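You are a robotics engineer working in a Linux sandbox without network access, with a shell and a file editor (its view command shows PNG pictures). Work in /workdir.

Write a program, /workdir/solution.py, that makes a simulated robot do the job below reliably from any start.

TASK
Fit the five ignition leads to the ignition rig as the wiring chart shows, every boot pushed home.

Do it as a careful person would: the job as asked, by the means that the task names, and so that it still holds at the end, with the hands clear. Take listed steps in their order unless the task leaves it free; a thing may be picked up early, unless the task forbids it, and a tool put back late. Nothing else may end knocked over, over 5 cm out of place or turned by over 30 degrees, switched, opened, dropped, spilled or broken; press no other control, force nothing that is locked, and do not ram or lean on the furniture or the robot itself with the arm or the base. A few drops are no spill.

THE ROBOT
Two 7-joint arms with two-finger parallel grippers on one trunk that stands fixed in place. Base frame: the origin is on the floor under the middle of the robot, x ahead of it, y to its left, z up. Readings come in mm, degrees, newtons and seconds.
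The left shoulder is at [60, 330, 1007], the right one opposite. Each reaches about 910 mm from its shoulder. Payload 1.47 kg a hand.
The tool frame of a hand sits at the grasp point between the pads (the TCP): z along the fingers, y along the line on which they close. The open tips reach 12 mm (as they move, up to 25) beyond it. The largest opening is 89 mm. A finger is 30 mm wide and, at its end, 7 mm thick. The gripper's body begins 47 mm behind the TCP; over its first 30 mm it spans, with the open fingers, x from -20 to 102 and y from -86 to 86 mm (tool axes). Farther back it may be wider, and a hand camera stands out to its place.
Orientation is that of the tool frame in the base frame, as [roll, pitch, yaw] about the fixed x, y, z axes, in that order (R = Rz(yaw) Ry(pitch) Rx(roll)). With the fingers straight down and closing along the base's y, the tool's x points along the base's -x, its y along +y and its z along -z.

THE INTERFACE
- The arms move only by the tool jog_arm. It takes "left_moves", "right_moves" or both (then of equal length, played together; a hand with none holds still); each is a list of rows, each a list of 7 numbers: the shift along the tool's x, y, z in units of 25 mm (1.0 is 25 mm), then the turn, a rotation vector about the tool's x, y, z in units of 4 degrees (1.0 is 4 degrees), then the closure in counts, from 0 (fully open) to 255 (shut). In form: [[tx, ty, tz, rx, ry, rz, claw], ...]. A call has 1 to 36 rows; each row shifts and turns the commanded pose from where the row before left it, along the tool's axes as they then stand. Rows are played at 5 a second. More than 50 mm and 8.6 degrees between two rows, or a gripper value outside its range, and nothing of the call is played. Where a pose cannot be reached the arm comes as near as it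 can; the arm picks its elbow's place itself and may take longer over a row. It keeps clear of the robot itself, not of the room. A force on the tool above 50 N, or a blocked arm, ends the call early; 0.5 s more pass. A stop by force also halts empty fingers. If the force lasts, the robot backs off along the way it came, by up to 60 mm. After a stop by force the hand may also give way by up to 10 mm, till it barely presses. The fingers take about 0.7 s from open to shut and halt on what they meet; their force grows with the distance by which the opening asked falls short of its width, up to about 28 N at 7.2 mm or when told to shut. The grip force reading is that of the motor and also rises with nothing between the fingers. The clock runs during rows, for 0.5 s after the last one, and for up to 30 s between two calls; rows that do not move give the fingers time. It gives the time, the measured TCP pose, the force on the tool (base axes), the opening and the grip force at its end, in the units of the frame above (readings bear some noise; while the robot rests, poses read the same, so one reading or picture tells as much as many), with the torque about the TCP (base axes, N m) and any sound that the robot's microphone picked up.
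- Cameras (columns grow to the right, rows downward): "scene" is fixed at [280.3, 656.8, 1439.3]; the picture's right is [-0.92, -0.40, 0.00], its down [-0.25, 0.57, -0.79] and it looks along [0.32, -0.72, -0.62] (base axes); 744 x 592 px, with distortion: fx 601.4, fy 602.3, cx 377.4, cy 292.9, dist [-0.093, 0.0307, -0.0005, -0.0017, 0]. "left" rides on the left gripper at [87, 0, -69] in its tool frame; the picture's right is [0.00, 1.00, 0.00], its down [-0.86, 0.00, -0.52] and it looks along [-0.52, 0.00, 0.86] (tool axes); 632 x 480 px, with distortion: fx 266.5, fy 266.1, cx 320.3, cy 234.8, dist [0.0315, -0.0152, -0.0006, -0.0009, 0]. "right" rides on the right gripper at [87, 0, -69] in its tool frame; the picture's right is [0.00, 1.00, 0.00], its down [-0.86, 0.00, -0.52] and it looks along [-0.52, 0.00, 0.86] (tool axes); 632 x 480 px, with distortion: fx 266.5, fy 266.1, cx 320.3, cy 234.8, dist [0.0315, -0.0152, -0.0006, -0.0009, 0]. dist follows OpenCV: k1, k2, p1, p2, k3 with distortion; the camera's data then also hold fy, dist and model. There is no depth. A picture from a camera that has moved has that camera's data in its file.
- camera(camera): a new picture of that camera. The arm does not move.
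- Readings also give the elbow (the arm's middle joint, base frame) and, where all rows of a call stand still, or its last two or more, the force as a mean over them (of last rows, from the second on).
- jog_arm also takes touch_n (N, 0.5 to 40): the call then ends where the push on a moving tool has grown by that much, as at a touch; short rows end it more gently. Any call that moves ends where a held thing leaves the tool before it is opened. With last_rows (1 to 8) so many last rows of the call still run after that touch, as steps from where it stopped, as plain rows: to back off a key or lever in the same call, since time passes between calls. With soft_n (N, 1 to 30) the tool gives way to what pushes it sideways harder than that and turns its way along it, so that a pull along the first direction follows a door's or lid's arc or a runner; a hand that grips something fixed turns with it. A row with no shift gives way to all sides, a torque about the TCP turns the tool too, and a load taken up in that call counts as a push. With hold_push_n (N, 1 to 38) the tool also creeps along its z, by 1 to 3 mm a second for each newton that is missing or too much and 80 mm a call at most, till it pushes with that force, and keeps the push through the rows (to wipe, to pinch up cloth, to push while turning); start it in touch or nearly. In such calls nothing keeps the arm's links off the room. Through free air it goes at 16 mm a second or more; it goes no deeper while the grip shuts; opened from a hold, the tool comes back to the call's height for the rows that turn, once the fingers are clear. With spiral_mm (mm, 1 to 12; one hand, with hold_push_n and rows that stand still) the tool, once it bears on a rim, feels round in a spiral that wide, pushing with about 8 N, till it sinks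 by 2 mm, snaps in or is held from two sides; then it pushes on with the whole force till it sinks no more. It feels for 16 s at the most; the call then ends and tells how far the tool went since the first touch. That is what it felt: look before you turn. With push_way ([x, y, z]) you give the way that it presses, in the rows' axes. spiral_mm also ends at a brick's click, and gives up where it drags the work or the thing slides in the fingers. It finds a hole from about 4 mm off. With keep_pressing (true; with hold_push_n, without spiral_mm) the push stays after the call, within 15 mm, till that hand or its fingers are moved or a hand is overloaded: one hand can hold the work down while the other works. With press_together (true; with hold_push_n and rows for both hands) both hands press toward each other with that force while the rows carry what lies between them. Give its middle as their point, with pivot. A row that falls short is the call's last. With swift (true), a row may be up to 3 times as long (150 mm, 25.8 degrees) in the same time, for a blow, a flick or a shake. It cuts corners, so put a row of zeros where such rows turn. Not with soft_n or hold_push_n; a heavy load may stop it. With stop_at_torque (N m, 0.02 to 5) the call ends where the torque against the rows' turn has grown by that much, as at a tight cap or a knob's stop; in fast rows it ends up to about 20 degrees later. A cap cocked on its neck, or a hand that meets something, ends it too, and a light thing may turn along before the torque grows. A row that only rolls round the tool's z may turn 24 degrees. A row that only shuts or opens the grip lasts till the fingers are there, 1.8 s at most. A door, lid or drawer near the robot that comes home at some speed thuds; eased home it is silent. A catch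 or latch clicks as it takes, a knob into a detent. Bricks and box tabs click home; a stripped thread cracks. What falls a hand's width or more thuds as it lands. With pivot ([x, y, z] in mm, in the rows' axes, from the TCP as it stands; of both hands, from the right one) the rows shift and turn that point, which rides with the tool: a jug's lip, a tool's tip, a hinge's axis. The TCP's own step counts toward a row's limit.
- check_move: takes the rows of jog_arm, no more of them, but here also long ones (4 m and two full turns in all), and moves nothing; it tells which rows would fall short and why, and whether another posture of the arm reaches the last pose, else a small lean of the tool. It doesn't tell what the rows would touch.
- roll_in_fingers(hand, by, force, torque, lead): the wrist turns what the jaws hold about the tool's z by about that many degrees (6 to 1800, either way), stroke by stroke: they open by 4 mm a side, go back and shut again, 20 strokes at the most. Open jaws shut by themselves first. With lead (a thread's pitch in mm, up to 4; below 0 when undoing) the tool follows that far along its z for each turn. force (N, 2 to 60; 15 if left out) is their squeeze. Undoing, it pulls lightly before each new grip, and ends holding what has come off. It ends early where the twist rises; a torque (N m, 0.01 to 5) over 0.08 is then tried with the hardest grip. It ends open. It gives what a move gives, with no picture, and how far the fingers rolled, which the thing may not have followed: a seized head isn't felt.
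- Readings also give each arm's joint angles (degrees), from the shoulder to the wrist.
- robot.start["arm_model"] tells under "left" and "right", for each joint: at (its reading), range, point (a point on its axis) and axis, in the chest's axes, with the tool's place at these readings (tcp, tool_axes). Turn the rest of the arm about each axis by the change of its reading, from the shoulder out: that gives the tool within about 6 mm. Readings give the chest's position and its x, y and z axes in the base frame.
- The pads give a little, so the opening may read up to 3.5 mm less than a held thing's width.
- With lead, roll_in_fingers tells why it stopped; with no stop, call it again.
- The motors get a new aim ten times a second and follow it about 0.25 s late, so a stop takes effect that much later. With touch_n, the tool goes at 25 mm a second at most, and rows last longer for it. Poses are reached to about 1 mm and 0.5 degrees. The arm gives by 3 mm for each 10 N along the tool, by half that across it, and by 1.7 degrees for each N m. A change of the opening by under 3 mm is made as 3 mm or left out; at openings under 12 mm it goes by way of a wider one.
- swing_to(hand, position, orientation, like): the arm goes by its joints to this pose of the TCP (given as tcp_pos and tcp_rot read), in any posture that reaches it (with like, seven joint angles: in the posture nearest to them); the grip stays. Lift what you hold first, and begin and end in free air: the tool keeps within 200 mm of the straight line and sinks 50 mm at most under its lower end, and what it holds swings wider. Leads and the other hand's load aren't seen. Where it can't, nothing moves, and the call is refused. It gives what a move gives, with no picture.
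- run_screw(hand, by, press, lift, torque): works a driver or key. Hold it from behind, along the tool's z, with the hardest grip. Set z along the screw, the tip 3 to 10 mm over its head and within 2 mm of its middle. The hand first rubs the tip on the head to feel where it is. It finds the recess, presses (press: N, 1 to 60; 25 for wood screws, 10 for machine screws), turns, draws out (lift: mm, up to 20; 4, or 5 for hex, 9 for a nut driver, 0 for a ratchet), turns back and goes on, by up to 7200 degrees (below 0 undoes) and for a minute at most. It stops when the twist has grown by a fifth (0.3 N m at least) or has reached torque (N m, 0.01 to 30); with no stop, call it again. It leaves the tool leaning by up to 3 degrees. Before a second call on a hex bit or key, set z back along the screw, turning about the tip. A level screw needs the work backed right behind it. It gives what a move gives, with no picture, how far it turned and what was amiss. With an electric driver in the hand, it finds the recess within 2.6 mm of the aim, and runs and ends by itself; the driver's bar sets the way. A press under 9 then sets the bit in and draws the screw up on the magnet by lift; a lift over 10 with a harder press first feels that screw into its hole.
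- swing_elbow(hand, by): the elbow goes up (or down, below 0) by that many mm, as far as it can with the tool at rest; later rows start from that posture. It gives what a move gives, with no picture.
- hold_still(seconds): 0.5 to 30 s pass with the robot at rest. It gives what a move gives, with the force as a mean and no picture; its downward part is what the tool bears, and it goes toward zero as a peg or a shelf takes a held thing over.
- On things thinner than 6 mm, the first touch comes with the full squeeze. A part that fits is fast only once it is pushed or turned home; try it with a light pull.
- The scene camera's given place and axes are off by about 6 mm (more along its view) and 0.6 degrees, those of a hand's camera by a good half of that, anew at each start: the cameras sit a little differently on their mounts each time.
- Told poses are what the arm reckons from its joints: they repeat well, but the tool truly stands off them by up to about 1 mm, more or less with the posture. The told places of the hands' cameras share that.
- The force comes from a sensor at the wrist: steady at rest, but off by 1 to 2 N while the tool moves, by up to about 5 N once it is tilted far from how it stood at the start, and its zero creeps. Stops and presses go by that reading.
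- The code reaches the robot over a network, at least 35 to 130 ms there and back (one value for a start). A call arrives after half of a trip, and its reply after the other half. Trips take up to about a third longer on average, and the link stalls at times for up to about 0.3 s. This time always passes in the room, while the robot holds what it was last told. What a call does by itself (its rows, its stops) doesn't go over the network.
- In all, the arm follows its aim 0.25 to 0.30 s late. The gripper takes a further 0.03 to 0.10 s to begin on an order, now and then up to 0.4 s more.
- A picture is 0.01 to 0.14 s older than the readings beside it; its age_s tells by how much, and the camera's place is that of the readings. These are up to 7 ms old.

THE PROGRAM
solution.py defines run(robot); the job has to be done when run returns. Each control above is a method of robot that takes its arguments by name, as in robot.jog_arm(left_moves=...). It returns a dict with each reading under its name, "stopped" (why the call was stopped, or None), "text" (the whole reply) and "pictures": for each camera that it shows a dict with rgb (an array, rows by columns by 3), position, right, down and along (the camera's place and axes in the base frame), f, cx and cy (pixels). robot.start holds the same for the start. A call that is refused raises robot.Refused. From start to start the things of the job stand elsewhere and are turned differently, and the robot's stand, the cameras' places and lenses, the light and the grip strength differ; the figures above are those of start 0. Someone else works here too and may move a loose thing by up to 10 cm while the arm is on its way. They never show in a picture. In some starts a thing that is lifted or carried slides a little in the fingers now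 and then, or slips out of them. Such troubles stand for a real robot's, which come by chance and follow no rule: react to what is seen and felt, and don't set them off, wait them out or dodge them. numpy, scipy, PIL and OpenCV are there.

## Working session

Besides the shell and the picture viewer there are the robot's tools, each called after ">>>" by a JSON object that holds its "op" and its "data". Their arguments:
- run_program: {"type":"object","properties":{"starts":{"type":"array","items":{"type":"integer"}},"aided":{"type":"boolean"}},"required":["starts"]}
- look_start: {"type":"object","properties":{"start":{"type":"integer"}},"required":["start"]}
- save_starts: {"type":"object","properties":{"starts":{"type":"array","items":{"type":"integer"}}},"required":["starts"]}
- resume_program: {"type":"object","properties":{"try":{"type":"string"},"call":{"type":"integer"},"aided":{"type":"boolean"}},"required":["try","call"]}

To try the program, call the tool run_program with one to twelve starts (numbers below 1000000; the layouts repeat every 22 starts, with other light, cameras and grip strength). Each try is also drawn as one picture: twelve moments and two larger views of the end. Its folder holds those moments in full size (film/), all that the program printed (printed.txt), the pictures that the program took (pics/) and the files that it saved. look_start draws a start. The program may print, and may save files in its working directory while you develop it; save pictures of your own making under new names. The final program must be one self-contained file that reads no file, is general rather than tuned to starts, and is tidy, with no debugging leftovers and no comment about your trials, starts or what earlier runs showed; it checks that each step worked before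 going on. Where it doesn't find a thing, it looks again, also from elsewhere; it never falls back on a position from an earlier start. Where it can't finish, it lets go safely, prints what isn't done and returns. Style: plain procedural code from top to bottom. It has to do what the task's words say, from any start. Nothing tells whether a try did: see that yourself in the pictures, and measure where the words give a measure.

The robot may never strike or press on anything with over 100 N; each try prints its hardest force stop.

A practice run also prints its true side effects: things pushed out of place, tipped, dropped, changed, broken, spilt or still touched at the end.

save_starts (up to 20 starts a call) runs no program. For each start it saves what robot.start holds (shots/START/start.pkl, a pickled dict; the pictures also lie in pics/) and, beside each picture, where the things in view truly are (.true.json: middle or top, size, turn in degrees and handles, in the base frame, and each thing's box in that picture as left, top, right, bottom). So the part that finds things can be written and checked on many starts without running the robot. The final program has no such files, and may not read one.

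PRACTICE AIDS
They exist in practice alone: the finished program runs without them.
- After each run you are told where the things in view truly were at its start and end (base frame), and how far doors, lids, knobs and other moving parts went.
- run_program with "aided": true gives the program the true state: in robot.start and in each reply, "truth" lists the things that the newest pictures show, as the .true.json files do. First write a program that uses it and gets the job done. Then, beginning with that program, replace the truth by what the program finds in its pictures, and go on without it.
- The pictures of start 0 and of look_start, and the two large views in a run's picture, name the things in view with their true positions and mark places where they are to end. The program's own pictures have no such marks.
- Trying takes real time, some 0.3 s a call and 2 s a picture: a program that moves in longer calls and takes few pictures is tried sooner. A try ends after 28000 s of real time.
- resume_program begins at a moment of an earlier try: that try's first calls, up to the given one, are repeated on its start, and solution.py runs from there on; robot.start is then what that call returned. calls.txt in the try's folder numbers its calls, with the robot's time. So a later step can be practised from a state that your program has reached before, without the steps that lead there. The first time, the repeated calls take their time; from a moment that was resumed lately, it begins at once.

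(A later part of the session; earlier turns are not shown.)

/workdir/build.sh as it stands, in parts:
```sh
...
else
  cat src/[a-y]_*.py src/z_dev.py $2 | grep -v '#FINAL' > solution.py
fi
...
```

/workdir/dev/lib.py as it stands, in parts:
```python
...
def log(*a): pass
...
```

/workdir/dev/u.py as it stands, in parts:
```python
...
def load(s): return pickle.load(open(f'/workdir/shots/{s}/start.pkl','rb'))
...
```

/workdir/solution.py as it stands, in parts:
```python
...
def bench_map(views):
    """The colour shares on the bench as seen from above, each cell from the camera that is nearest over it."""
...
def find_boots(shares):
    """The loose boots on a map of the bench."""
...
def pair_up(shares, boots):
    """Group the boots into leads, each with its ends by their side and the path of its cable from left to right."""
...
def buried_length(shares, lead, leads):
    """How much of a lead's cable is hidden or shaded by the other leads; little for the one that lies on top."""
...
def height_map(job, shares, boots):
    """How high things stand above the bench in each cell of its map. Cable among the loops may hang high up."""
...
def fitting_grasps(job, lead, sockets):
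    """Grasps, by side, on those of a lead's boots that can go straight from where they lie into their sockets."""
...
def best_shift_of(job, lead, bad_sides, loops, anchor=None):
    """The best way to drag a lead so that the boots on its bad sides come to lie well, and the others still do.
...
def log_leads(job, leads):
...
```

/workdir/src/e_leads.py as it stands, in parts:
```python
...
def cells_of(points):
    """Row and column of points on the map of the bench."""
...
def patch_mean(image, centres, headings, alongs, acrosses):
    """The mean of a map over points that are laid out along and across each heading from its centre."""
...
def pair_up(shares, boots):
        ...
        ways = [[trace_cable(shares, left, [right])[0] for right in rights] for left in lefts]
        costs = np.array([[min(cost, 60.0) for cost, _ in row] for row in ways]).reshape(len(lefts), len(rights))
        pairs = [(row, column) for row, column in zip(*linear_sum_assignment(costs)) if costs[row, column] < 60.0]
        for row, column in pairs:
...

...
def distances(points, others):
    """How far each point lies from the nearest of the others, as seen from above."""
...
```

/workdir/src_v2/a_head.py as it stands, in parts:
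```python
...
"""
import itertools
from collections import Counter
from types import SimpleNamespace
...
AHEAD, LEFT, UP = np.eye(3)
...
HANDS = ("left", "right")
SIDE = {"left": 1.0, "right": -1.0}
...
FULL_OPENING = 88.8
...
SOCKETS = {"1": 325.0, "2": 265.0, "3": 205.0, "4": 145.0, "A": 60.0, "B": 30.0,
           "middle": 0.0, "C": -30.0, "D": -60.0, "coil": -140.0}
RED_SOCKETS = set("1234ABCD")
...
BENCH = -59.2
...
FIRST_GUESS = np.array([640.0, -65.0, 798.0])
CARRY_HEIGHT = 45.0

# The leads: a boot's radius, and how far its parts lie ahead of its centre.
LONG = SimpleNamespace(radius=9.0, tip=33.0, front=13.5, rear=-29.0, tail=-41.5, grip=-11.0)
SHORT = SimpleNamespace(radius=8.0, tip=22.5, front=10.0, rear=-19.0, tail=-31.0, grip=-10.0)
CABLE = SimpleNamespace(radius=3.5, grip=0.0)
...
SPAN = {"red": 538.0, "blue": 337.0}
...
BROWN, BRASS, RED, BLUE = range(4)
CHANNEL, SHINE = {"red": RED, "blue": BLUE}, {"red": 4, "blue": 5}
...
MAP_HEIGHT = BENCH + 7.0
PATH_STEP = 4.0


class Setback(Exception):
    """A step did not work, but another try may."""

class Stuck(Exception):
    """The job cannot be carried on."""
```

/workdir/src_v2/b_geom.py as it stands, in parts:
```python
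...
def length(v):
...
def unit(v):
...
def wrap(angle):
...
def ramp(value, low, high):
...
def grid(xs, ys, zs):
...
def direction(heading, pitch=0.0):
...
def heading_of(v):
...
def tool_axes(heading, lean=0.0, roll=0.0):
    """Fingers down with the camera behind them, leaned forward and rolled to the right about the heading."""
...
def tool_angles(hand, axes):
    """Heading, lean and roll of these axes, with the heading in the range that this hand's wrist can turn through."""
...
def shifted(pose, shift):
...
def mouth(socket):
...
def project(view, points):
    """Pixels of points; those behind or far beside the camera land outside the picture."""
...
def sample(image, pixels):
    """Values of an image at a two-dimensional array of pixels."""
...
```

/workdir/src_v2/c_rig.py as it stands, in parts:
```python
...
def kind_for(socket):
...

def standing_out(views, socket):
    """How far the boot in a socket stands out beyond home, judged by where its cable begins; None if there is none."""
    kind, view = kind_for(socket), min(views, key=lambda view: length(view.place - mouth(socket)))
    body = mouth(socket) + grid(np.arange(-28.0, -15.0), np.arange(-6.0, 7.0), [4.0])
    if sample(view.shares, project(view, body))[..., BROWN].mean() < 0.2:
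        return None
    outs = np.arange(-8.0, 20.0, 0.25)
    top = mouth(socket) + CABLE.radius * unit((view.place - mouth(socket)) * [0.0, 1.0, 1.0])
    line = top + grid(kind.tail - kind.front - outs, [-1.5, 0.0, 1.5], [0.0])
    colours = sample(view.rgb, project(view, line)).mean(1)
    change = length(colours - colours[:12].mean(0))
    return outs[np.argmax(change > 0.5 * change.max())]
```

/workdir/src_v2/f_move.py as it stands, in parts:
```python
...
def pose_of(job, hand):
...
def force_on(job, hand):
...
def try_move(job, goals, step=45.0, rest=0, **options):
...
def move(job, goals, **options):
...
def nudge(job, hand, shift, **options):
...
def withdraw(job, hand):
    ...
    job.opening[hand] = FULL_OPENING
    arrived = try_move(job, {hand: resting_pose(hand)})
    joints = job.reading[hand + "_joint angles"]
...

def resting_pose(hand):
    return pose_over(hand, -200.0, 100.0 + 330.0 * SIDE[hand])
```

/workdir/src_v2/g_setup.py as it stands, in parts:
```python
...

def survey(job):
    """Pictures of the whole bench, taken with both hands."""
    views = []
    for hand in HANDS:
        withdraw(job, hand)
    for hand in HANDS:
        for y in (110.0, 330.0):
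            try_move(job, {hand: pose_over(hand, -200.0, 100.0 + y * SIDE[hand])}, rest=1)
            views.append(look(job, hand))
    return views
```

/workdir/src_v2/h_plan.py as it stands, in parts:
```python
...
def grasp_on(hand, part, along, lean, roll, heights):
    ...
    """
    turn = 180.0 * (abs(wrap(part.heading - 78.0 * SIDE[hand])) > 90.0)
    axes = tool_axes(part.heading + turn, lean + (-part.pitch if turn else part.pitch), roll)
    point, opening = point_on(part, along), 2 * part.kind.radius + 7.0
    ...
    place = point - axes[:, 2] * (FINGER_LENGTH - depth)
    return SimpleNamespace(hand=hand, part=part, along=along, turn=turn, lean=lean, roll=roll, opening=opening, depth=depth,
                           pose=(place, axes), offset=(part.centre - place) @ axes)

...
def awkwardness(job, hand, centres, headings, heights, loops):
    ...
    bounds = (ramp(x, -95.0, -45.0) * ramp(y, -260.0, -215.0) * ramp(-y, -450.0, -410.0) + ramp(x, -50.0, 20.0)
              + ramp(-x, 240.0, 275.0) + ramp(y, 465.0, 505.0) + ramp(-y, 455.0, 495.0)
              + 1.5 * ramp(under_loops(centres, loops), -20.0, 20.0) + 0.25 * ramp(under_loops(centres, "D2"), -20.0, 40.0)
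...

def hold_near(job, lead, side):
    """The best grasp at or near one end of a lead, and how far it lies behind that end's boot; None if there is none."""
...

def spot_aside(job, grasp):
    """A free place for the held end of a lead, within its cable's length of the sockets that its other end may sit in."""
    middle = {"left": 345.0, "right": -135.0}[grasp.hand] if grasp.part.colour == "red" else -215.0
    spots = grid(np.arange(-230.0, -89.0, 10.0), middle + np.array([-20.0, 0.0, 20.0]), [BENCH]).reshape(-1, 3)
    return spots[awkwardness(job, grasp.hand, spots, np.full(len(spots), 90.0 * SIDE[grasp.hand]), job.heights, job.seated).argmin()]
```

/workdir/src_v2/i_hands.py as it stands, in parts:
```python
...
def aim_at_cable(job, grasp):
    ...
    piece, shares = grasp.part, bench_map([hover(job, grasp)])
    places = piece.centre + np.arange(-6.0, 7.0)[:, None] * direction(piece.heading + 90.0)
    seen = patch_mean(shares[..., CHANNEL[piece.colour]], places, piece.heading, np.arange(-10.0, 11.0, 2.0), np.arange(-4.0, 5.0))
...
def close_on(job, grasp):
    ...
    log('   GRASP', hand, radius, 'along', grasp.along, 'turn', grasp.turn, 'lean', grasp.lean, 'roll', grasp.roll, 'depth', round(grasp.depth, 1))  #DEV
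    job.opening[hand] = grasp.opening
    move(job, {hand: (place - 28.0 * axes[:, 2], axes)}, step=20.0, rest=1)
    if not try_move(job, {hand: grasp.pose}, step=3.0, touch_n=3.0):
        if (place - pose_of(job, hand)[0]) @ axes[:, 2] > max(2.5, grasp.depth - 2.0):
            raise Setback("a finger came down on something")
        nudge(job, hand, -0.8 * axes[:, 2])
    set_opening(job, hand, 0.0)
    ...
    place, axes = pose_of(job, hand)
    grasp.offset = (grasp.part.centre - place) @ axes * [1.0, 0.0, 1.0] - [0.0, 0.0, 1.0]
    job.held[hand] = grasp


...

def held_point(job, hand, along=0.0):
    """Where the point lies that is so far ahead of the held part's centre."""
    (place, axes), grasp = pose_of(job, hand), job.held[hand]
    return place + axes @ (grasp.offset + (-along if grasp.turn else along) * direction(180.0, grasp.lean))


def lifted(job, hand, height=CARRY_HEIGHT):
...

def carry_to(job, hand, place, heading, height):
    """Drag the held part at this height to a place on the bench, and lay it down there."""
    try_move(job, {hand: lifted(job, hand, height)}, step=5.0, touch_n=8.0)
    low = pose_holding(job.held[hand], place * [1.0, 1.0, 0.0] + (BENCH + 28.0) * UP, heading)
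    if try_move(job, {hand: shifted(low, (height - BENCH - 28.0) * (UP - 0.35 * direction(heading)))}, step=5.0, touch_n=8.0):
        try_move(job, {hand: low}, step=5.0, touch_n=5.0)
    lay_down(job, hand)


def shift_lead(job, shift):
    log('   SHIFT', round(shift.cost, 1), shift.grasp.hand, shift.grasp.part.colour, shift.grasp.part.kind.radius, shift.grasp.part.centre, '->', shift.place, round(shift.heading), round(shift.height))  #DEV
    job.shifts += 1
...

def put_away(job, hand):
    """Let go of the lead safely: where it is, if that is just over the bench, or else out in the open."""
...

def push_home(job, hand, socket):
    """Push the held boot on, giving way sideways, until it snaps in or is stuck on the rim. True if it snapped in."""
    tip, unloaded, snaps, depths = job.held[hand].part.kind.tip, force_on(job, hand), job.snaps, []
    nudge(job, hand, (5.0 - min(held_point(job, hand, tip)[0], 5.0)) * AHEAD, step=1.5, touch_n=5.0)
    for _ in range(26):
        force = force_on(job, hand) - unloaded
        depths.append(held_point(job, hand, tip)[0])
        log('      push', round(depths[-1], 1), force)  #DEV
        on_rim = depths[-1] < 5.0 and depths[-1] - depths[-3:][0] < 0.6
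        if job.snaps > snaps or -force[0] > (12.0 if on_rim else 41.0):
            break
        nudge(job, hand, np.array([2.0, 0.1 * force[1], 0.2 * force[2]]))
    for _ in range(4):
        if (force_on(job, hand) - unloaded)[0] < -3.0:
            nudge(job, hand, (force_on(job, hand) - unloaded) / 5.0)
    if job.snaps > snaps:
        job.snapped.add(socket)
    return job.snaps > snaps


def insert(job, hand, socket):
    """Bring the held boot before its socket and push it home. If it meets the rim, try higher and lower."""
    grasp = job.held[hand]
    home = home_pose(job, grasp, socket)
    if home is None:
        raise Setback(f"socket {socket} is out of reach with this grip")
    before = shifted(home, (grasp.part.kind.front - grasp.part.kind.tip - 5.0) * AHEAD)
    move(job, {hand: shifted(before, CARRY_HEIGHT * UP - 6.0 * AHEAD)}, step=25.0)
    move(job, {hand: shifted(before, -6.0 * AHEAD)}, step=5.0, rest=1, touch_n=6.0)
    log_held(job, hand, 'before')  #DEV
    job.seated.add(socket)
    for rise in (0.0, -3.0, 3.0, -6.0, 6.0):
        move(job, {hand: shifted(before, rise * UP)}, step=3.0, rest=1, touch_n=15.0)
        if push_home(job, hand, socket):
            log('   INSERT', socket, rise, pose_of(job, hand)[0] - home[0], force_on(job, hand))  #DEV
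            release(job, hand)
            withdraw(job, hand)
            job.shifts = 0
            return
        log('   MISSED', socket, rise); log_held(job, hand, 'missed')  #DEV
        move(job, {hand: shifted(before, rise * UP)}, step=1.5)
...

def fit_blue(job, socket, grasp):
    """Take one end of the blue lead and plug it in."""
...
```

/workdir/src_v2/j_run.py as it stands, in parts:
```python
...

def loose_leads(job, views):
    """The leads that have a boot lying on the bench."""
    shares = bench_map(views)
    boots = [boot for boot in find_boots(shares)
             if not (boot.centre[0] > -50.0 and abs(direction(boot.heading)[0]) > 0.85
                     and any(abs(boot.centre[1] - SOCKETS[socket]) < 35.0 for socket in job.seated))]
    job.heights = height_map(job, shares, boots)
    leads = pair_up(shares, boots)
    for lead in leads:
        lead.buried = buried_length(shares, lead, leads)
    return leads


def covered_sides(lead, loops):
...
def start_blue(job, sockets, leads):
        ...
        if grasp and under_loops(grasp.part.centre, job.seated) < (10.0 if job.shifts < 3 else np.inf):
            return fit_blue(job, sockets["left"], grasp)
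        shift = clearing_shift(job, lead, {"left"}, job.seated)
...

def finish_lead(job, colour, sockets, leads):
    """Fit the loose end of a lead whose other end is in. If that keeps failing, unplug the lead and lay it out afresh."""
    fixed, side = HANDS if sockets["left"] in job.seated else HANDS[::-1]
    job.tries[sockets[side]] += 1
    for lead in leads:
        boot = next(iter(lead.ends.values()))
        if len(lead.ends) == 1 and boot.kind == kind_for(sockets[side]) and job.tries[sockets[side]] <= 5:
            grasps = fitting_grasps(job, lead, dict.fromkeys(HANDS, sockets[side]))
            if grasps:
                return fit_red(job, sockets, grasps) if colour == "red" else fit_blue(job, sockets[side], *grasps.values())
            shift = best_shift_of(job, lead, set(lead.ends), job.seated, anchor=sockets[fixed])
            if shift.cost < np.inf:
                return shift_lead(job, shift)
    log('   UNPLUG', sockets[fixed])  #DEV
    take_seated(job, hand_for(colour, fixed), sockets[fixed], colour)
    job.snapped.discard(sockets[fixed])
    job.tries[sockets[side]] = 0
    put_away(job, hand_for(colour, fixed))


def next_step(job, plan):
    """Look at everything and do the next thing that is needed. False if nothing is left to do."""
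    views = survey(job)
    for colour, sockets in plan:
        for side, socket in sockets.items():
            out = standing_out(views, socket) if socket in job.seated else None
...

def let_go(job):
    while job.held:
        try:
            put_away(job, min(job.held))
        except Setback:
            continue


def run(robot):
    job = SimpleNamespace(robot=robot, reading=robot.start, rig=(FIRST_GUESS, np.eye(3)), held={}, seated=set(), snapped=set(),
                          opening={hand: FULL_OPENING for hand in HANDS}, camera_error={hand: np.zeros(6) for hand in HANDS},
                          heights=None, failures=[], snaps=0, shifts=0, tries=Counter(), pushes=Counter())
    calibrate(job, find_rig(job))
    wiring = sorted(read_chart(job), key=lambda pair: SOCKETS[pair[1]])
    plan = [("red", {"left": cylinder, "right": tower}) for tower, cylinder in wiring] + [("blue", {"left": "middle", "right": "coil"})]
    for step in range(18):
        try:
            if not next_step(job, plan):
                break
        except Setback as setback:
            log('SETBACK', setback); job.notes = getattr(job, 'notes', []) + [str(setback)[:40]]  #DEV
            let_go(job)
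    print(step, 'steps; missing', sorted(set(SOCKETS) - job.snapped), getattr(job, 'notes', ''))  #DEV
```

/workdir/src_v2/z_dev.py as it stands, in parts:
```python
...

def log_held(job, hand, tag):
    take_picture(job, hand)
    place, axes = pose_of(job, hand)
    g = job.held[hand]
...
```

```bash
cd /workdir && cp -r src src_v2b && python - <<'E'
import re
def sub(f,a,b,n=1):
    s=open(f).read(); assert s.count(a)>=1,(f,a); assert n==0 or s.count(a)==n,(f,a,s.count(a)); open(f,'w').write(s.replace(a,b))
sub('src/a_head.py',"LONG = SimpleNamespace(radius=9.0, tip=33.0,","LONG = SimpleNamespace(radius=9.0, terminal=4.8, tip=33.0,")
sub('src/a_head.py',"SHORT = SimpleNamespace(radius=8.0, tip=22.5,","SHORT = SimpleNamespace(radius=8.0, terminal=3.4, tip=22.5,")
sub('src/a_head.py',"# The leads: a boot's radius, and how far its parts lie ahead of its centre.","# The leads: the radii of a boot and its terminal, and how far its parts lie ahead of its centre.")
s=open('src/e_leads.py').read()
s+='''

def in_hand(grasp, along, up=0.0):
    """Points of a held part in the tool's frame: so far ahead of its centre and so far above its axis."""
    ahead, above = direction(180.0, grasp.lean + grasp.turn), direction(180.0, grasp.lean - 90.0)
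    return grasp.offset + np.multiply.outer(along, ahead) + np.multiply.outer(up, above)


def edges_in_hand(view, pose, grasp):
    """The picture rows of three edges along a held boot: where its rubber begins, and where its terminal begins and ends."""
    kind = grasp.part.kind
    alongs = np.arange(kind.tail - 22.0, kind.tip + 42.0, 0.25)
    line = in_hand(grasp, alongs)[:, None] + np.outer(np.linspace(-1.5, 1.5, 5), LEFT)
    pixels = project(view, pose[0] + line @ pose[1].T)
    colours = cv2.GaussianBlur(sample(view.rgb.astype(np.float32), pixels).mean(1), (1, 0), 2.5)
    red, green, blue = np.gradient(colours, axis=0).T
    tail = np.argmin((red if grasp.part.colour == "red" else blue) * (alongs < kind.rear + 10.0))
    front = np.argmax(green * (alongs > 0.0) * (alongs < kind.tip + 15.0))
    tip = np.argmin(green * (alongs > alongs[front]) * (alongs < alongs[front] + 30.0))
    return pixels[[tail, front, tip], 2, 1]


def correct_grasp(view, pose, grasp):
    """Bring a grasp's offset and lean in line with this view, as the boot may have tipped or slid between the fingers."""
    kind, seen = grasp.part.kind, edges_in_hand(view, pose, grasp)
    alongs = np.array([kind.tail, kind.front, kind.tip])
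    ups = np.array([3.7, 4.5, 2.5] if grasp.turn else [CABLE.radius, kind.radius - 0.5, kind.terminal])

    def placed(x):
        trial = SimpleNamespace(offset=grasp.first_point + [x[0], 0.0, x[1]], lean=grasp.first_lean + x[2], turn=grasp.turn)
        trial.offset = in_hand(trial, -grasp.along)
        return trial

    def misses(x):
        rows = project(view, pose[0] + in_hand(placed(x), alongs, ups) @ pose[1].T)[:, 1]
        return np.r_[(rows - seen) / 0.5, x / [2.0, 1.3, 15.0]]

    fit = least_squares(misses, np.zeros(3))
    log('   INHAND', fit.x, round(fit.cost, 1))  #DEV
    grasp.cost = fit.cost  #DEV
    if fit.cost < 10.0:
        grasp.offset, grasp.lean = placed(fit.x).offset, placed(fit.x).lean
'''
open('src/e_leads.py','w').write(s)
sub('src/e_leads.py',"min(cost, 60.0)","min(cost, 40.0)")
sub('src/e_leads.py',"costs[row, column] < 60.0","costs[row, column] < 40.0")
E
cat > dev/t39.py <<'E'
from lib import *
import copy,re
H=pickle.load(open('/workdir/dev/held_016.pkl','rb'))
def nums(s): return [float(x) for x in re.findall(r'-?\d+\.?\d*',s)]
res=[];cap=[]
for h in H:
    g=copy.copy(h.grasp); g.part=copy.copy(g.part); g.part.kind=LONG if g.part.kind.radius==9 else SHORT
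    g.first_point,g.first_lean=in_hand(g,g.along),g.lean
    g0=copy.copy(g)
    tl=tool_angles(h.hand,h.pose[1])[1]; pitch=h.tilt-90
    t=SimpleNamespace(offset=h.true,lean=(tl+pitch) if g.turn else (tl-pitch),turn=g.turn)
    correct_grasp(h.view,h.pose,g)
    k=g.part.kind
    res.append([pitch,g.lean-t.lean,*(in_hand(g,k.tip)-in_hand(t,k.tip))[[0,2]],*(in_hand(g0,k.tip)-in_hand(t,k.tip))[[0,2]],g.cost,g.turn,k.radius,h.tag=='before'])
    # next push
    lines=open('/workdir/runs/%s/log.txt'%h.run).read().split('\n')
    i=[i for i,l in enumerate(lines) if re.match(r'\s+#\d+ pic %d '%h.n,l)][0]
    pose=None;depth=0;out=None
    for l in lines[i+2:]:
        m=re.match(r'\s+#(\d+) ([\d.]+) (\w+) ([LR]) (\[[^]]*\]) (\[[^]]*\]) F (\[[^]]*\])',l)
        if m and m[3]=='insert': pose=np.array(nums(m[5])),tool_axes(*nums(m[6]))
        if l.strip().startswith('push '): depth=max(depth,nums(l)[0]); first=pose if depth and out is None else first; out=0
        if 'INSERT' in l or 'MISSED' in l or 'SETBACK' in l: break
    if out is not None and 'SETBACK' not in l and abs(pitch)<4:
        s=l.split()[1]; tip=first[0]+first[1]@in_hand(g,k.tip)-mouth(s); tt=first[0]+first[1]@in_hand(t,k.tip)-mouth(s)
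        cap.append((h.hand,g.turn,tip[2],tt[2],tt[1],depth>6.5,h.run[-2:]))
res=np.array(res)
for before in (1,0):
  for turn,r in ((0,8),(0,9),(180,8)):
    for big in (0,1):
        m=(res[:,7]==turn)&(res[:,8]==r)&((abs(res[:,0])>2)==big)&(res[:,9]==before)&(res[:,6]<10)
        if m.any(): print(before,turn,r,big,m.sum(),'mean',res[m,1:7].mean(0),'std',res[m,1:7].std(0))
print(res[(res[:,6]>5)|(abs(res[:,1])>2.5)])
for hand,turn in (('left',0),('right',0),('right',180)):
    print(hand,turn,' '.join('%.1f%s'%(c[2],'+' if c[5] else '_') for c in sorted([c for c in cap if c[0]==hand and c[1]==turn],key=lambda c:c[2])))
E
cd dev && python t39.py
```

```text
1 0 8 0 42 mean [ 0.67  0.2   0.12 -0.24 -0.24  0.21] std [0.35 0.52 0.43 0.54 0.54 0.15]
1 0 8 1 29 mean [-0.52 -1.34  0.92 -1.17  0.07  0.76] std [0.86 0.98 0.67 0.88 3.85 0.71]
1 0 9 0 48 mean [ 0.4   0.25  0.02 -0.75 -0.39  0.25] std [0.38 0.44 0.49 0.62 0.72 0.17]
1 0 9 1 4 mean [ 0.22 -0.78  0.5  -0.83  1.07  0.32] std [0.61 0.37 0.23 0.6  2.84 0.3 ]
1 180 8 0 11 mean [ 0.94  0.76 -1.21  0.73 -0.42  0.25] std [0.67 0.77 0.69 0.88 0.54 0.25]
1 180 8 1 1 mean [ 2.47  0.77 -3.58 -0.3  -5.1   0.37] std [0. 0. 0. 0. 0. 0.]
0 0 8 0 4 mean [-0.22 -2.41  1.25 -3.88  1.18  1.03] std [0.75 0.87 0.18 0.34 0.21 1.2 ]
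0 0 8 1 27 mean [ 0.7  -1.53  1.45 -1.77  0.87  1.7 ] std [4.07 1.94 1.87 3.01 6.13 1.62]
0 0 9 0 28 mean [ 1.58  0.88  0.75 -0.64 -0.4   1.74] std [2.53 1.24 2.22 0.58 0.78 2.97]
0 0 9 1 4 mean [ 0.08 -0.65  0.39 -0.76 -0.2   1.29] std [0.75 0.6  0.36 0.48 3.15 1.24]
[[  0.     3.93   2.71  -0.11  -1.2   -1.35   8.74   0.     9.     0.  ]
 [ -3.    -3.1   -0.82  -0.98  -0.82  -0.98  28.3    0.     9.     0.  ]
 [  0.     9.92   3.69   8.06  -2.51   1.72   9.31   0.     9.     0.  ]
 [  0.     0.4   -0.62   0.07  -0.62   0.07  17.27   0.     9.     0.  ]
 [ -3.     1.    -3.04   2.93  -3.04   2.93  15.91   0.     8.     0.  ]
 [  0.     0.    -0.73  -0.48  -0.73  -0.48  13.13   0.     9.     0.  ]
 [  0.     0.2   -0.95  -0.31  -0.95  -0.31  10.23   0.     9.     0.  ]
 [  0.     0.4    0.15   0.02   0.15   0.02  17.79   0.     9.     0.  ]
 [ -1.    -0.7   -0.34  -0.05  -0.34  -0.05  10.73   0.     9.     0.  ]
 [ -3.     1.2   -2.98   3.01  -2.98   3.01  48.43   0.     8.     0.  ]
 [ -1.     3.31   3.18   0.58   0.28  -0.57   7.48   0.     9.     0.  ]
 [ -3.     0.8   -3.25   1.59  -3.25   1.59  26.24   0.     8.     0.  ]
 [ -7.    -5.4   -3.64  -0.82  -3.64  -0.82  87.9    0.     8.     0.  ]
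 [ -6.    -2.1   -3.19   1.18  -3.19   1.18  68.23   0.     8.     0.  ]
 [ 46.    50.2  -15.3   25.61 -15.3   25.61  46.53   0.     8.     0.  ]
 [ 50.    20.64  -9.18  10.52 -15.93  26.17   2.93   0.     8.     0.  ]
 [  0.     0.4   -0.79  -0.44  -0.79  -0.44  11.9    0.     9.     0.  ]
 [  0.     2.14   1.87   0.29  -1.16  -0.56   5.73   0.     9.     0.  ]
 [  6.     7.7    0.63   4.86   0.63   4.86  40.46   0.     8.     0.  ]
 [  0.     0.3   -1.47  -0.55  -1.47  -0.55 309.3    0.     9.     0.  ]
 [ -5.    -4.4   -1.52   0.16  -1.52   0.16  60.28   0.     8.     0.  ]
 [ -4.    -3.5   -2.63  -0.11  -2.63  -0.11  56.61   0.     8.     0.  ]
 [-12.   -10.5   -0.96  -2.24  -0.96  -2.24 132.57   0.     8.     0.  ]
 [-12.   -11.6   -1.37  -3.48  -1.37  -3.48 130.38   0.     8.     0.  ]
 [-12.   -10.9   -0.92  -2.98  -0.92  -2.98 135.89   0.     8.     0.  ]
 [-12.   -10.9   -1.07  -2.2   -1.07  -2.2  127.35   0.     8.     0.  ]
 [ -1.    -0.9   -0.25  -1.07  -0.25  -1.07  19.57   0.     9.     0.  ]
 [ -1.    -0.4   -0.44  -0.47  -0.44  -0.47  13.     0.     9.     0.  ]
 [ -8.     0.88  -0.2    1.13  -0.13  -1.97   5.77   0.     8.     0.  ]
 [ -1.    -0.6   -0.2   -0.83  -0.2   -0.83  12.86   0.     9.     0.  ]
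 [  0.     3.61   3.24   0.49   0.17  -0.48   7.24   0.     9.     0.  ]
 [ -7.     1.52  -0.09   2.21  -1.03  -1.36   6.05   0.     8.     0.  ]
 [  2.     3.6   -1.24   3.26  -1.24   3.26  71.46   0.     9.     0.  ]
 [  0.     0.1   -0.18  -0.81  -0.18  -0.81  15.91   0.     9.     0.  ]
 [  0.     9.85   3.62   9.13  -0.16  -0.37   5.12   0.     9.     0.  ]
 [ -1.     0.1   -2.22   1.64  -2.22   1.64  19.86   0.     9.     0.  ]
 [  0.     0.4    0.03  -0.6    0.03  -0.6   11.29   0.     9.     0.  ]
 [ -5.    -3.9   -2.4   -0.32  -2.4   -0.32  50.9    0.     8.     0.  ]
 [ -9.    -8.4   -2.7   -3.07  -2.7   -3.07  79.23   0.     8.     0.  ]
 [ -7.    -6.1   -3.01  -1.84  -3.01  -1.84  56.71   0.     8.     0.  ]
 [ -9.    -8.5   -2.24  -2.64  -2.24  -2.64  85.89   0.     8.     0.  ]
 [ -7.    -6.1   -1.39  -1.97  -1.39  -1.97  72.22   0.     8.     0.  ]
 [ -9.    -8.6   -2.83  -2.68  -2.83  -2.68  77.33   0.     8.     0.  ]
 [ -4.     3.9   -0.49  -5.19  -0.49  -5.19 218.02 180.     8.     0.  ]
 [ -4.     4.1    0.48  -4.82   0.48  -4.82 320.71 180.     8.     0.  ]]
left 0 -15.3_ -5.7_ -5.5_ -4.6_ -4.5_ -4.1_ -3.9_ -3.8_ -3.4_ -3.3_ -3.2_ -3.1_ -3.0_ -2.9_ -2.9_ -2.9_ -2.8_ -2.8_ -2.2_ -1.8_ -1.5+ -1.4_ -1.3_ -1.2_ -1.2_ -1.2_ -1.0+ -1.0+ -1.0_ -1.0_ -0.9_ -0.9_ -0.9_ -0.8_ -0.7+ -0.7+ -0.6_ -0.6+ -0.6+ -0.5+ -0.4+ -0.4+ -0.4+ -0.4_ -0.4+ -0.3+ -0.3+ -0.3_ -0.3+ -0.3+ -0.3+ -0.3_ -0.3+ -0.2+ -0.2+ -0.2+ -0.2+ -0.2+ -0.0+ 0.1+ 0.2+ 0.2+ 0.3+ 0.3+ 0.4+ 0.6+ 0.8+ 1.4+ 1.6+ 1.7+ 1.7+ 1.9+ 2.2+ 2.2+ 2.2+ 2.2+ 2.3+ 2.4+ 2.5+ 2.6+ 2.6_ 2.7+ 2.8+ 2.8+ 2.9_ 4.7_ 5.3_ 5.9_
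right 0 -6.4_ -3.8+ -3.6_ -2.6+ -2.5_ -2.2+ -1.8+ -1.5+ -1.4+ -1.4_ -1.4+ -1.2+ -1.1+ -1.1+ -1.0+ -1.0+ -0.9+ -0.9+ -0.8+ -0.7+ -0.7+ -0.7+ -0.5+ -0.5+ -0.5+ -0.5+ -0.5+ -0.4+ -0.4+ -0.4+ -0.3+ -0.3+ -0.2+ -0.1+ -0.1+ 0.0+ 0.0+ 0.1+ 0.1+ 0.1+ 0.3+ 0.4+ 0.4+ 0.4+ 0.5+ 0.6+ 0.7+ 0.7+ 1.0+ 2.2+ 3.2_ 5.6_
right 180 0.1+ 0.2+ 0.2+ 0.3+ 0.6+ 0.7+ 0.8+ 0.8+ 0.8+ 1.1+ 2.0+
```

```bash
cd /workdir && cat > dev/t40.py <<'E'
from lib import *
import copy
H=[h for h in pickle.load(open('/workdir/dev/held_016.pkl','rb')) if h.tag=='before']
G={}
for h in H:
    g=copy.copy(h.grasp); g.part=copy.copy(g.part); k=g.part.kind=LONG if g.part.kind.radius==9 else SHORT
    tl=tool_angles(h.hand,h.pose[1])[1]; pitch=h.tilt-90
    t=SimpleNamespace(offset=h.true*[1,0,1],lean=(tl+pitch) if g.turn else (tl-pitch),turn=g.turn)
    seen=edges_in_hand(h.view,h.pose,g); al=np.array([k.tail,k.front,k.tip])
    f=least_squares(lambda u:project(h.view,h.pose[0]+in_hand(t,al,u)@h.pose[1].T)[:,1]-seen,np.zeros(3))
    G.setdefault((g.turn,k.radius,g.part.colour),[]).append(f.x)
for k,v in G.items(): print(k,len(v),np.median(v,0),np.mean(v,0),np.std(v,0))
print(np.array(G[(180.0,8.0,'blue')]))
E
cd dev && python t40.py
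```

```text
(np.float64(0.0), 8.0, 'red') 50 [3.85 7.44 2.99] [3.87 7.47 3.11] [0.91 0.44 0.53]
(np.float64(0.0), 9.0, 'red') 52 [3.6  8.44 4.58] [3.69 8.54 4.61] [1.02 0.6  0.51]
(np.float64(180.0), 8.0, 'blue') 12 [3.53 4.53 2.22] [3.59 4.97 2.79] [0.76 1.19 1.4 ]
(np.float64(0.0), 8.0, 'blue') 21 [3.45 7.67 3.6 ] [3.41 7.57 3.42] [0.62 0.51 0.56]
[[3.22 3.54 1.14]
 [3.56 5.06 2.61]
 [3.56 4.4  2.05]
 [4.7  6.68 4.78]
 [3.5  4.71 2.46]
 [2.31 4.5  1.9 ]
 [3.72 4.57 2.11]
 [2.8  4.3  2.15]
 [2.8  3.7  1.4 ]
 [3.4  4.15 2.3 ]
 [4.86 7.11 5.18]
 [4.62 6.95 5.39]]
```

```bash
cd /workdir && for u in "3.5, 4.5, 2.2" "3.6, 5.0, 2.8" "3.5, 5.5, 3.4"; do sed -i -E "s/ups = np.array\(\[[0-9., ]+\] if grasp.turn/ups = np.array([$u] if grasp.turn/" src/e_leads.py; (cd dev; python t39.py | grep "^1 180"); done
```

```text
1 180 8 0 11 mean [ 0.63  0.38 -0.84  0.73 -0.42  0.16] std [0.66 0.75 0.69 0.88 0.54 0.16]
1 180 8 1 1 mean [ 2.11  0.4  -3.16 -0.3  -5.1   0.66] std [0. 0. 0. 0. 0. 0.]
1 180 8 0 11 mean [ 0.22  0.55 -0.49  0.73 -0.42  0.16] std [0.66 0.76 0.69 0.88 0.54 0.19]
1 180 8 1 1 mean [ 1.72  0.54 -2.84 -0.3  -5.1   0.8 ] std [0. 0. 0. 0. 0. 0.]
1 180 8 0 11 mean [-0.49  0.59  0.    0.73 -0.42  0.19] std [0.66 0.76 0.69 0.88 0.54 0.23]
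1 180 8 1 1 mean [ 1.02  0.55 -2.35 -0.3  -5.1   0.96] std [0. 0. 0. 0. 0. 0.]
```

```bash
cd /workdir && sed -i -E "s/ups = np.array\(\[[0-9., ]+\] if grasp.turn/ups = np.array([3.5, 5.2, 3.0] if grasp.turn/" src/e_leads.py && cat > dev/ed.py <<'E'
def sub(f,a,b,n=1):
    f='/workdir/src/'+f; s=open(f).read(); assert s.count(a)>=1,(f,a); assert n==0 or s.count(a)==n,(f,a,s.count(a)); open(f,'w').write(s.replace(a,b))
def fn(f,name,new):
    "replace a whole top-level function"
    import re
    f='/workdir/src/'+f; s=open(f).read(); m=re.search(r'^def %s\(.*?(?=^\n\n(def |# ---)|\Z)'%name,s,re.S|re.M); assert m,(f,name)
    open(f,'w').write(s[:m.start()]+new.strip('\n')+'\n'+s[m.end():])
E
cd dev && python - <<'E'
from ed import *
sub('e_leads.py',"    grasp.cost = fit.cost  #DEV\n","    grasp.misfit = fit.cost  #DEV\n")
sub('a_head.py',"CARRY_HEIGHT = 45.0\n","""CARRY_HEIGHT = 45.0
FRONT_EDGE = -290.0
AIMS = [(0.0, 0.0), (0.0, 1.8), (0.0, -1.8), (1.6, 0.9), (-1.6, 0.9), (1.6, -0.9), (-1.6, -0.9), (0.0, 3.8), (0.0, -3.8)]
""")
fn('c_rig.py','standing_out','''
def standing_out(views, socket):
    """How far the boot in a socket stands out beyond home, judged by where its cable begins; None if there is none."""
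    kind, view = kind_for(socket), min(views, key=lambda view: length(view.place - mouth(socket)))
    outs = np.arange(-8.0, 20.0, 0.25)
    top = mouth(socket) + CABLE.radius * unit((view.place - mouth(socket)) * [0.0, 1.0, 1.0])
    line = project(view, top + grid(kind.tail - kind.front - outs, [-1.5, 0.0, 1.5], [0.0]))
    colours, shares = sample(view.rgb, line).mean(1), sample(view.shares, line).mean(1)
    change = length(colours - colours[:12].mean(0))
    edge = np.argmax(change > 0.5 * change.max())
    body = sample(view.shares, project(view, mouth(socket) + grid(np.arange(-28.0, -15.0), np.arange(-6.0, 7.0), [4.0])))
    cable = shares[edge:edge + 30, RED if socket in RED_SOCKETS else BLUE]
    return outs[edge] if body[..., BROWN].mean() + shares[:12, BROWN].mean() + cable.mean() > 1.3 else None
''')
# ---- plan
sub('h_plan.py','''    turn = 180.0 * (abs(wrap(part.heading - 78.0 * SIDE[hand])) > 90.0)
''','''    turn = 180.0 * (abs(wrap(part.heading - (135.0 if part.kind == CABLE else 78.0) * SIDE[hand])) > 90.0)
''')
sub('h_plan.py',"ramp(-x, 240.0, 275.0)","ramp(-x, 215.0, 265.0)")
fn('h_plan.py','hold_near','''
def piece_of_cable(colour, place, heading):
    return SimpleNamespace(kind=CABLE, colour=colour, centre=np.r_[place[:2], BENCH + CABLE.radius], heading=heading, pitch=0.0)


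def hold_near(job, lead, side):
    """The best grasp at or near one end of a lead, and how far it lies behind that end's boot; None if there is none."""
    hand, boot, path = hand_for(lead.colour, side), lead.ends.get(side), lead.path[::int(SIDE[side])]
    free = ((job.shares[..., CHANNEL[lead.colour]][cells_of(path)] > 0.5) & (path[:, 0] > FRONT_EDGE + 15.0)
            & (under_loops(path, job.seated) < 0.0))
    parts = [(boot, 0.0)] if boot else []
    parts += [(piece_of_cable(lead.colour, path[index], heading_of(path[index - 3] - path[index + 3])), 36.0 + index * PATH_STEP)
              for index in range(5, int(0.6 * len(path)), 2) if free[index]]
    holds = []
    for part, behind in parts:
        grasp = best_grasp(job, hand, part, job.heights)
        if grasp:
            grasp.cost += behind / 70.0 + 2.0 * failures_at(job, part)
            holds.append((grasp, behind))
    return min(holds, key=lambda hold: hold[0].cost, default=None)


def hold_at_edge(job, hand, colour, leads):
    """A grasp on a cable that runs over the bench's front edge and is not one of these leads; None if there is none."""
    crossings = grid([FRONT_EDGE], np.arange(-420.0, 500.0), [BENCH])
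    for lead in leads:
        crossings = crossings[distances(crossings, lead.path) > 12.0]
    headings = SIDE[hand] * np.arange(116.0, 225.0, 4.0)
    seen = np.array([patch_mean(job.shares[..., CHANNEL[colour]], crossings, np.full(len(crossings), heading),
                                np.arange(-44.0, -3.0, 2.0), [-2.5, 0.0, 2.5]) for heading in headings])
    heading, crossing = np.unravel_index(seen.argmax(), seen.shape)
    log('   EDGE', round(seen.max(), 2), crossings[crossing], headings[heading])  #DEV
    pieces = [piece_of_cable(colour, crossings[crossing] - back * direction(headings[heading]), headings[heading])
              for back in (24.0, 37.0, 11.0, 50.0) if seen.max() > 0.55]
    grasps = [best_grasp(job, hand, piece, job.heights) for piece in sorted(pieces, key=lambda piece: failures_at(job, piece))]
    return next(filter(None, grasps), None)
''')
fn('h_plan.py','spot_aside','''
def spot_aside(job, grasp):
    """A free place for the held end of a lead, so far to the side that it does not spring out over the bench's edge."""
    side, anchors = SIDE[grasp.hand], job.seated & set(job.sockets.values()) - {grasp.socket}
    y = SOCKETS[anchors.pop()] + side * 0.73 * SPAN[grasp.part.colour] if anchors else 125.0 + side * 260.0
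    spots = grid(np.arange(-160.0, -109.0, 10.0), y + np.array([-15.0, 0.0, 15.0]), [BENCH]).reshape(-1, 3)
    return spots[awkwardness(job, grasp.hand, spots, np.full(len(spots), 75.0 * side), job.heights, job.seated).argmin()]
''')
sub('h_plan.py','''    return SimpleNamespace(hand=hand, part=part, along=along, turn=turn, lean=lean, roll=roll, opening=opening, depth=depth,
                           pose=(place, axes), offset=(part.centre - place) @ axes)''','''    return SimpleNamespace(hand=hand, part=part, along=along, turn=turn, lean=lean, roll=roll, opening=opening, depth=depth,
                           pose=(place, axes), offset=(part.centre - place) @ axes, socket=None)''')
# ---- hands
sub('i_hands.py',"np.arange(-6.0, 7.0)[:, None] * direction(piece.heading + 90.0)","np.arange(-7.0, 8.0)[:, None] * direction(piece.heading + 90.0)")
sub('i_hands.py','''- [0.0, 0.0, 1.0]
    job.held[hand] = grasp''','''- [0.0, 0.0, 1.0]
    grasp.first_point, grasp.first_lean = in_hand(grasp, grasp.along), grasp.lean
    job.held[hand] = grasp''')
fn('i_hands.py','held_point','''
def held_point(job, hand, along=0.0):
    """Where the point lies that is so far ahead of the held part's centre."""
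    place, axes = pose_of(job, hand)
    return place + axes @ in_hand(job.held[hand], along)
''')
fn('i_hands.py','carry_to','''
def carry_to(job, hand, place, heading, height):
    """Drag the held part at this height to a place on the bench, turning the short way round, and lay it down there."""
    grasp, side, now = job.held[hand], SIDE[hand], tool_angles(hand, pose_of(job, hand)[1])[0]
    heading = side * np.clip(side * (now + wrap(heading + grasp.turn - now)), -15.0, 300.0) - grasp.turn
    low = pose_holding(grasp, np.r_[place[:2], BENCH + 28.0], heading)
    try_move(job, {hand: lifted(job, hand, height)}, step=5.0, touch_n=8.0)
    if try_move(job, {hand: shifted(low, (height - BENCH - 28.0) * (UP - 0.35 * direction(heading)))}, step=5.0, touch_n=8.0):
        try_move(job, {hand: low}, step=5.0, touch_n=5.0)
    lay_down(job, hand)
''')
fn('i_hands.py','put_away','''
def draw_back(job, hand):
    """Draw the held boot straight back until its tip is clear of the sockets."""
    for _ in range(3):
        inside = held_point(job, hand, job.held[hand].part.kind.tip)[0] + 11.0
        if inside > 3.0:
            nudge(job, hand, -min(inside, 40.0) * AHEAD, step=1.5)


def put_away(job, hand):
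    """Let go of the lead safely: where it is, if that is just over the bench, or else out in the open."""
    grasp = job.held[hand]
    if held_point(job, hand)[2] < BENCH + 35.0 or grasp.part.kind == CABLE:
        return lay_down(job, hand)
    draw_back(job, hand)
    carry_to(job, hand, spot_aside(job, grasp), 75.0 * SIDE[hand] + grasp.turn, CARRY_HEIGHT)
''')
fn('i_hands.py','push_home','''
def push_home(job, hand, socket):
    """Push the held boot on, giving way sideways, until it snaps in or is stuck. Gives how far it lacks of home."""
    kind, unloaded, snaps = job.held[hand].part.kind, force_on(job, hand), job.snaps
    axes, full = pose_of(job, hand)[1], kind.tip - kind.front
    nudge(job, hand, (5.0 - min(held_point(job, hand, kind.tip)[0], 5.0)) * AHEAD, step=1.5, touch_n=5.0)
    aim, trend, depths = pose_of(job, hand)[0], np.zeros(3), []
    for _ in range(30):
        force = force_on(job, hand) - unloaded
        depths.append(held_point(job, hand, kind.tip)[0])
        log('      push', round(depths[-1], 1), force)  #DEV
        on_rim = depths[-1] < 5.0 and depths[-1] - depths[-3:][0] < 0.6
        if job.snaps > snaps or -force[0] > (14.0 if on_rim else 42.0) or depths[-1] > full + 4.0:
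            break
        give = force * [0.0, 0.15, 0.28]
        trend += 0.4 * give
        step = give + trend + (2.0 if -force[0] < 33.0 else 1.3) * AHEAD
        aim = aim + step
        if not try_move(job, {hand: (pose_of(job, hand)[0] + step, axes)}):
            aim = pose_of(job, hand)[0]
            break
    nudge(job, hand, pose_of(job, hand)[0] - aim)
    log('      unloaded', force_on(job, hand) - unloaded)  #DEV
    if job.snaps > snaps:
        job.snapped.add(socket)
        return 0.0
    return full - depths[-1]


def line_up(job, hand, socket):
    """Hold the boot level before its socket, going by how the camera sees it in the hand. Gives that pose."""
    grasp, kind = job.held[hand], kind_for(socket)

    def pose_before():
        home = home_pose(job, grasp, socket)
        if home is None:
            raise Setback(f"socket {socket} is out of reach with this grip")
        return shifted(home, (kind.front - kind.tip - 11.0) * AHEAD + kind.sag * UP)

    if held_point(job, hand)[2] > 20.0:
        move(job, {hand: shifted(pose_before(), CARRY_HEIGHT * UP)}, step=25.0)
    for _ in range(3):
        move(job, {hand: pose_before()}, step=5.0, rest=1, touch_n=6.0)
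        lean = grasp.lean
        correct_grasp(look(job, hand), pose_of(job, hand), grasp)
        log_held(job, hand, 'before')  #DEV
        if abs(grasp.lean - lean) < 3.0:
            break
    return pose_before()
''')
fn('i_hands.py','insert','''
def insert(job, hand, socket):
    """Push the held boot home in its socket. If it meets the rim, aim a little off and try again."""
    job.held[hand].socket = socket
    for left, up in AIMS:
        move(job, {hand: shifted(line_up(job, hand, socket), np.array([6.0, left, up]))}, step=3.0, rest=1, touch_n=15.0)
        job.seated.add(socket)
        if push_home(job, hand, socket) < 3.0:
            log('   INSERT', socket, left, up, pose_of(job, hand)[0] - (home_pose(job, job.held[hand], socket) or [0])[0], force_on(job, hand))  #DEV
            release(job, hand)
            withdraw(job, hand)
            job.shifts = 0
            return
        log('   MISSED', socket, left, up)  #DEV
        draw_back(job, hand)
    raise Setback(f"the boot did not go into socket {socket}")
''')
sub('a_head.py',"radius=9.0, terminal=4.8, tip=33.0, front=13.5, rear=-29.0, tail=-41.5, grip=-11.0","radius=9.0, terminal=4.8, sag=0.8, tip=33.0, front=13.5, rear=-29.0, tail=-41.5, grip=-11.0")
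sub('a_head.py',"radius=8.0, terminal=3.4, tip","radius=8.0, terminal=3.4, sag=0.0, tip")
sub('a_head.py',"# The leads: the radii of a boot and its terminal, and how far its parts lie ahead of its centre.","# The leads: the radii of a boot and its terminal, how much too high it is best aimed, and where its parts lie along it.")
sub('i_hands.py','''            job.opening[hand] = grasp.opening
            move(job, {hand: shifted(grasp.pose, -70.0 * home[1][:, 2])})
            close_on(job, grasp)
            return
    raise Setback(f"the boot in socket {socket} is out of reach")
''','''            job.opening[hand], grasp.socket = grasp.opening, socket
            move(job, {hand: shifted(grasp.pose, -70.0 * home[1][:, 2])})
            close_on(job, grasp)
            return
    raise Setback(f"the boot in socket {socket} is out of reach")


def unplug(job, hand, socket, colour):
    """Pull a boot out and drag it far to the side, which brings the rest of its lead out into the open."""
    take_seated(job, hand, socket, colour)
    job.snapped.discard(socket)
    draw_back(job, hand)
    carry_to(job, hand, np.array([-100.0, 35.0 + 415.0 * SIDE[hand]]), 80.0 * SIDE[hand], CARRY_HEIGHT)
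''')
fn('i_hands.py','fit_blue','''
def fit_blue(job, socket, grasp, lead):
    """Take one end of the blue lead and plug it in. A loose far end is first drawn along, lest it be swept outward."""
    hand, before = grasp.hand, mouth(socket) + [-75.0, -25.0, CARRY_HEIGHT]
    pick(job, grasp, socket)
    move(job, {hand: lifted(job, hand)}, step=5.0, touch_n=8.0)
    if socket == "middle" and "coil" not in job.seated and job.held[hand].turn:
        move(job, {hand: pose_holding(job.held[hand], before, heading_of(before - lead.path[-1]))}, step=5.0, touch_n=8.0)
    move(job, {hand: pose_holding(job.held[hand], before, 0.0)}, step=5.0, touch_n=8.0)
    insert(job, hand, socket)
''')
sub('z_dev.py',"""def log_held(job, hand, tag):
    take_picture(job, hand)
""","""def log_held(job, hand, tag):
""")
E
```

```text
(no output)
```

```bash
cd /workdir/dev && python - <<'E'
from ed import *
sub('i_hands.py','''    if socket == "middle" and "coil" not in job.seated and job.held[hand].turn:''','''    if len(lead.ends) == 2 and job.held[hand].turn:''')
fn('f_move.py','resting_pose','''
def resting_pose(hand):
    return pose_over(hand, -200.0, 100.0 + 330.0 * SIDE[hand])
''')
fn('g_setup.py','survey','''
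def survey(job):
    """Pictures of the whole bench, taken with both hands; after a setback, from somewhat different places."""
    views, (ahead, left) = [], ((0.0, 0.0), (0.0, 0.0), (25.0, -40.0), (-20.0, 35.0))[job.setbacks % 4]
    for hand in HANDS:
        withdraw(job, hand)
    for hand in HANDS:
        for y in (110.0, 330.0):
            try_move(job, {hand: pose_over(hand, ahead - 200.0, left + 100.0 + y * SIDE[hand])}, rest=1)
            views.append(look(job, hand))
    return views
''')
fn('j_run.py','loose_leads','''
def loose_leads(job, views):
    """The leads that have a boot lying on the bench."""
    job.shares = bench_map(views)
    boots = [boot for boot in find_boots(job.shares)
             if not (boot.centre[0] > -50.0 and abs(direction(boot.heading)[0]) > 0.85
                     and any(abs(boot.centre[1] - SOCKETS[socket]) < 35.0 for socket in job.seated))]
    job.heights = height_map(job, job.shares, boots)
    leads = pair_up(job.shares, boots)
    for lead in leads:
        lead.buried = buried_length(job.shares, lead, leads)
    return leads
''')
sub('j_run.py','return fit_blue(job, sockets["left"], grasp)','return fit_blue(job, sockets["left"], grasp, lead)')
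fn('j_run.py','finish_lead','''
def finish_lead(job, colour, sockets, leads):
    """Fit the loose end of a lead whose other end is in. If that keeps failing, unplug the lead and lay it out afresh."""
    fixed, side = HANDS if sockets["left"] in job.seated else HANDS[::-1]
    hand, socket = hand_for(colour, side), sockets[side]
    job.tries[socket] += 1
    if job.tries[socket] > 8:
        log('   UNPLUG', sockets[fixed])  #DEV
        job.tries[socket] = 0
        return unplug(job, hand_for(colour, fixed), sockets[fixed], colour)
    for lead in leads:
        if [boot.kind for boot in lead.ends.values()] == [kind_for(socket)]:
            for grasp in fitting_grasps(job, lead, dict.fromkeys(HANDS, socket)).values():
                return fit_red(job, sockets, {side: grasp}) if colour == "red" else fit_blue(job, socket, grasp, lead)
            shift = best_shift_of(job, lead, set(lead.ends), job.seated, anchor=sockets[fixed])
            if shift.cost < np.inf:
                return shift_lead(job, shift)
    grasp = hold_at_edge(job, hand, colour, [lead for lead in leads if len(lead.ends) == 2])
    if grasp is None:
        job.tries[socket] += 2
        raise Setback(f"the loose end for socket {socket} cannot be taken")
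    log('   FETCH', grasp.part.centre, grasp.part.heading)  #DEV
    pick(job, grasp)
    carry_to(job, hand, np.array([-180.0, SOCKETS[sockets[fixed]] + 160.0 * SIDE[hand]]), 80.0 * SIDE[hand], BENCH + 115.0)
''')
fn('j_run.py','next_step','''
def check_sockets(job, views):
    """Forget boots that are not in their sockets after all. Gives how far those stand out that are not surely home."""
    outs = {socket: standing_out(views, socket) for socket in job.seated}
    log('   OUT', outs)  #DEV
    job.seated = {socket for socket, out in outs.items() if out is not None}
    job.snapped &= job.seated
    return {socket: max(outs[socket], 0.0) for socket in sorted(job.seated) if outs[socket] > 3.0 or socket not in job.snapped}


def next_step(job, plan):
    """Look at everything and do the next thing that is needed. False if nothing is left to do."""
    views = survey(job)
    for socket, out in check_sockets(job, views).items():
        if job.pushes[socket] < 3:
            log('   REPUSH', socket, out)  #DEV
            job.pushes[socket] += 1
            hand = "left" if socket.isdigit() else "right"
            take_seated(job, hand, socket, "red" if socket in RED_SOCKETS else "blue", out)
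            if push_home(job, hand, socket) == 0.0 or out < 1.5:
                job.snapped.add(socket)
            release(job, hand)
            return True
    for colour, sockets in plan:
        fitted = len(job.seated & set(sockets.values()))
        if fitted < 2:
            job.sockets, leads = sockets, loose_leads(job, views)
            log('STEP', colour, *sockets.values(), fitted, 't', job.reading['t']); log_leads(job, leads)  #DEV
            if fitted:
                finish_lead(job, colour, sockets, [lead for lead in leads if lead.colour == colour])
            elif colour == "red":
                start_red(job, sockets, leads)
            else:
                start_blue(job, sockets, [lead for lead in leads if lead.colour == colour])
            return True
    return False
''')
fn('j_run.py','let_go','''
def let_go(job):
    while job.held:
        with contextlib.suppress(Setback):
            put_away(job, min(job.held))


def fit_leads(job):
    """Work through the leads, the innermost loop first and the blue lead last."""
    wiring = sorted(read_chart(job), key=lambda pair: SOCKETS[pair[1]])
    plan = [("red", {"left": cylinder, "right": tower}) for tower, cylinder in wiring] + [("blue", {"left": "middle", "right": "coil"})]
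    for _ in range(MOST_STEPS):
        try:
            if not next_step(job, plan):
                return
            job.setbacks = 0
        except Setback as setback:
            log('SETBACK', setback)  #DEV
            print(f"Trying again, as {setback}.")
            let_go(job)
            job.setbacks += 1
            if job.setbacks >= MOST_SETBACKS:
                break
    raise Stuck("too many tries have failed")
''')
fn('j_run.py','run','''
def run(robot):
    job = SimpleNamespace(robot=robot, reading=robot.start, rig=(FIRST_GUESS, np.eye(3)), held={}, seated=set(), snapped=set(),
                          opening={hand: FULL_OPENING for hand in HANDS}, camera_error={hand: np.zeros(6) for hand in HANDS},
                          shares=None, heights=None, sockets={}, failures=[], snaps=0, shifts=0, setbacks=0,
                          tries=Counter(), pushes=Counter())
    try:
        calibrate(job, find_rig(job))
        fit_leads(job)
    except (Stuck, robot.Refused) as trouble:
        print(f"Giving up: {trouble}.")
        let_go(job)
        for hand in HANDS:
            withdraw(job, hand)
    missing = [socket for socket in SOCKETS if socket not in job.snapped]
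    print(f"Not done: no boot is surely home in {', '.join(missing)}." if missing else "All five leads are fitted.")
''')
sub('a_head.py',"import itertools\n","import contextlib\nimport itertools\n")
sub('a_head.py',"PATH_STEP = 4.0\n","PATH_STEP = 4.0\n\n# When to give up: after so many steps in all, or so many setbacks in a row.\nMOST_STEPS, MOST_SETBACKS = 50, 12\n")
E
cd .. && ./build.sh dev && python -m pyflakes solution.py 2>/dev/null | head; sed -n '/^def push_home/,/^def take_seated/p' src/i_hands.py | head -5
```

```text
1453 solution.py
def push_home(job, hand, socket):
    """Push the held boot on, giving way sideways, until it snaps in or is stuck. Gives how far it lacks of home."""
    kind, unloaded, snaps = job.held[hand].part.kind, force_on(job, hand), job.snaps
    axes, full = pose_of(job, hand)[1], kind.tip - kind.front
    nudge(job, hand, (5.0 - min(held_point(job, hand, kind.tip)[0], 5.0)) * AHEAD, step=1.5, touch_n=5.0)
```

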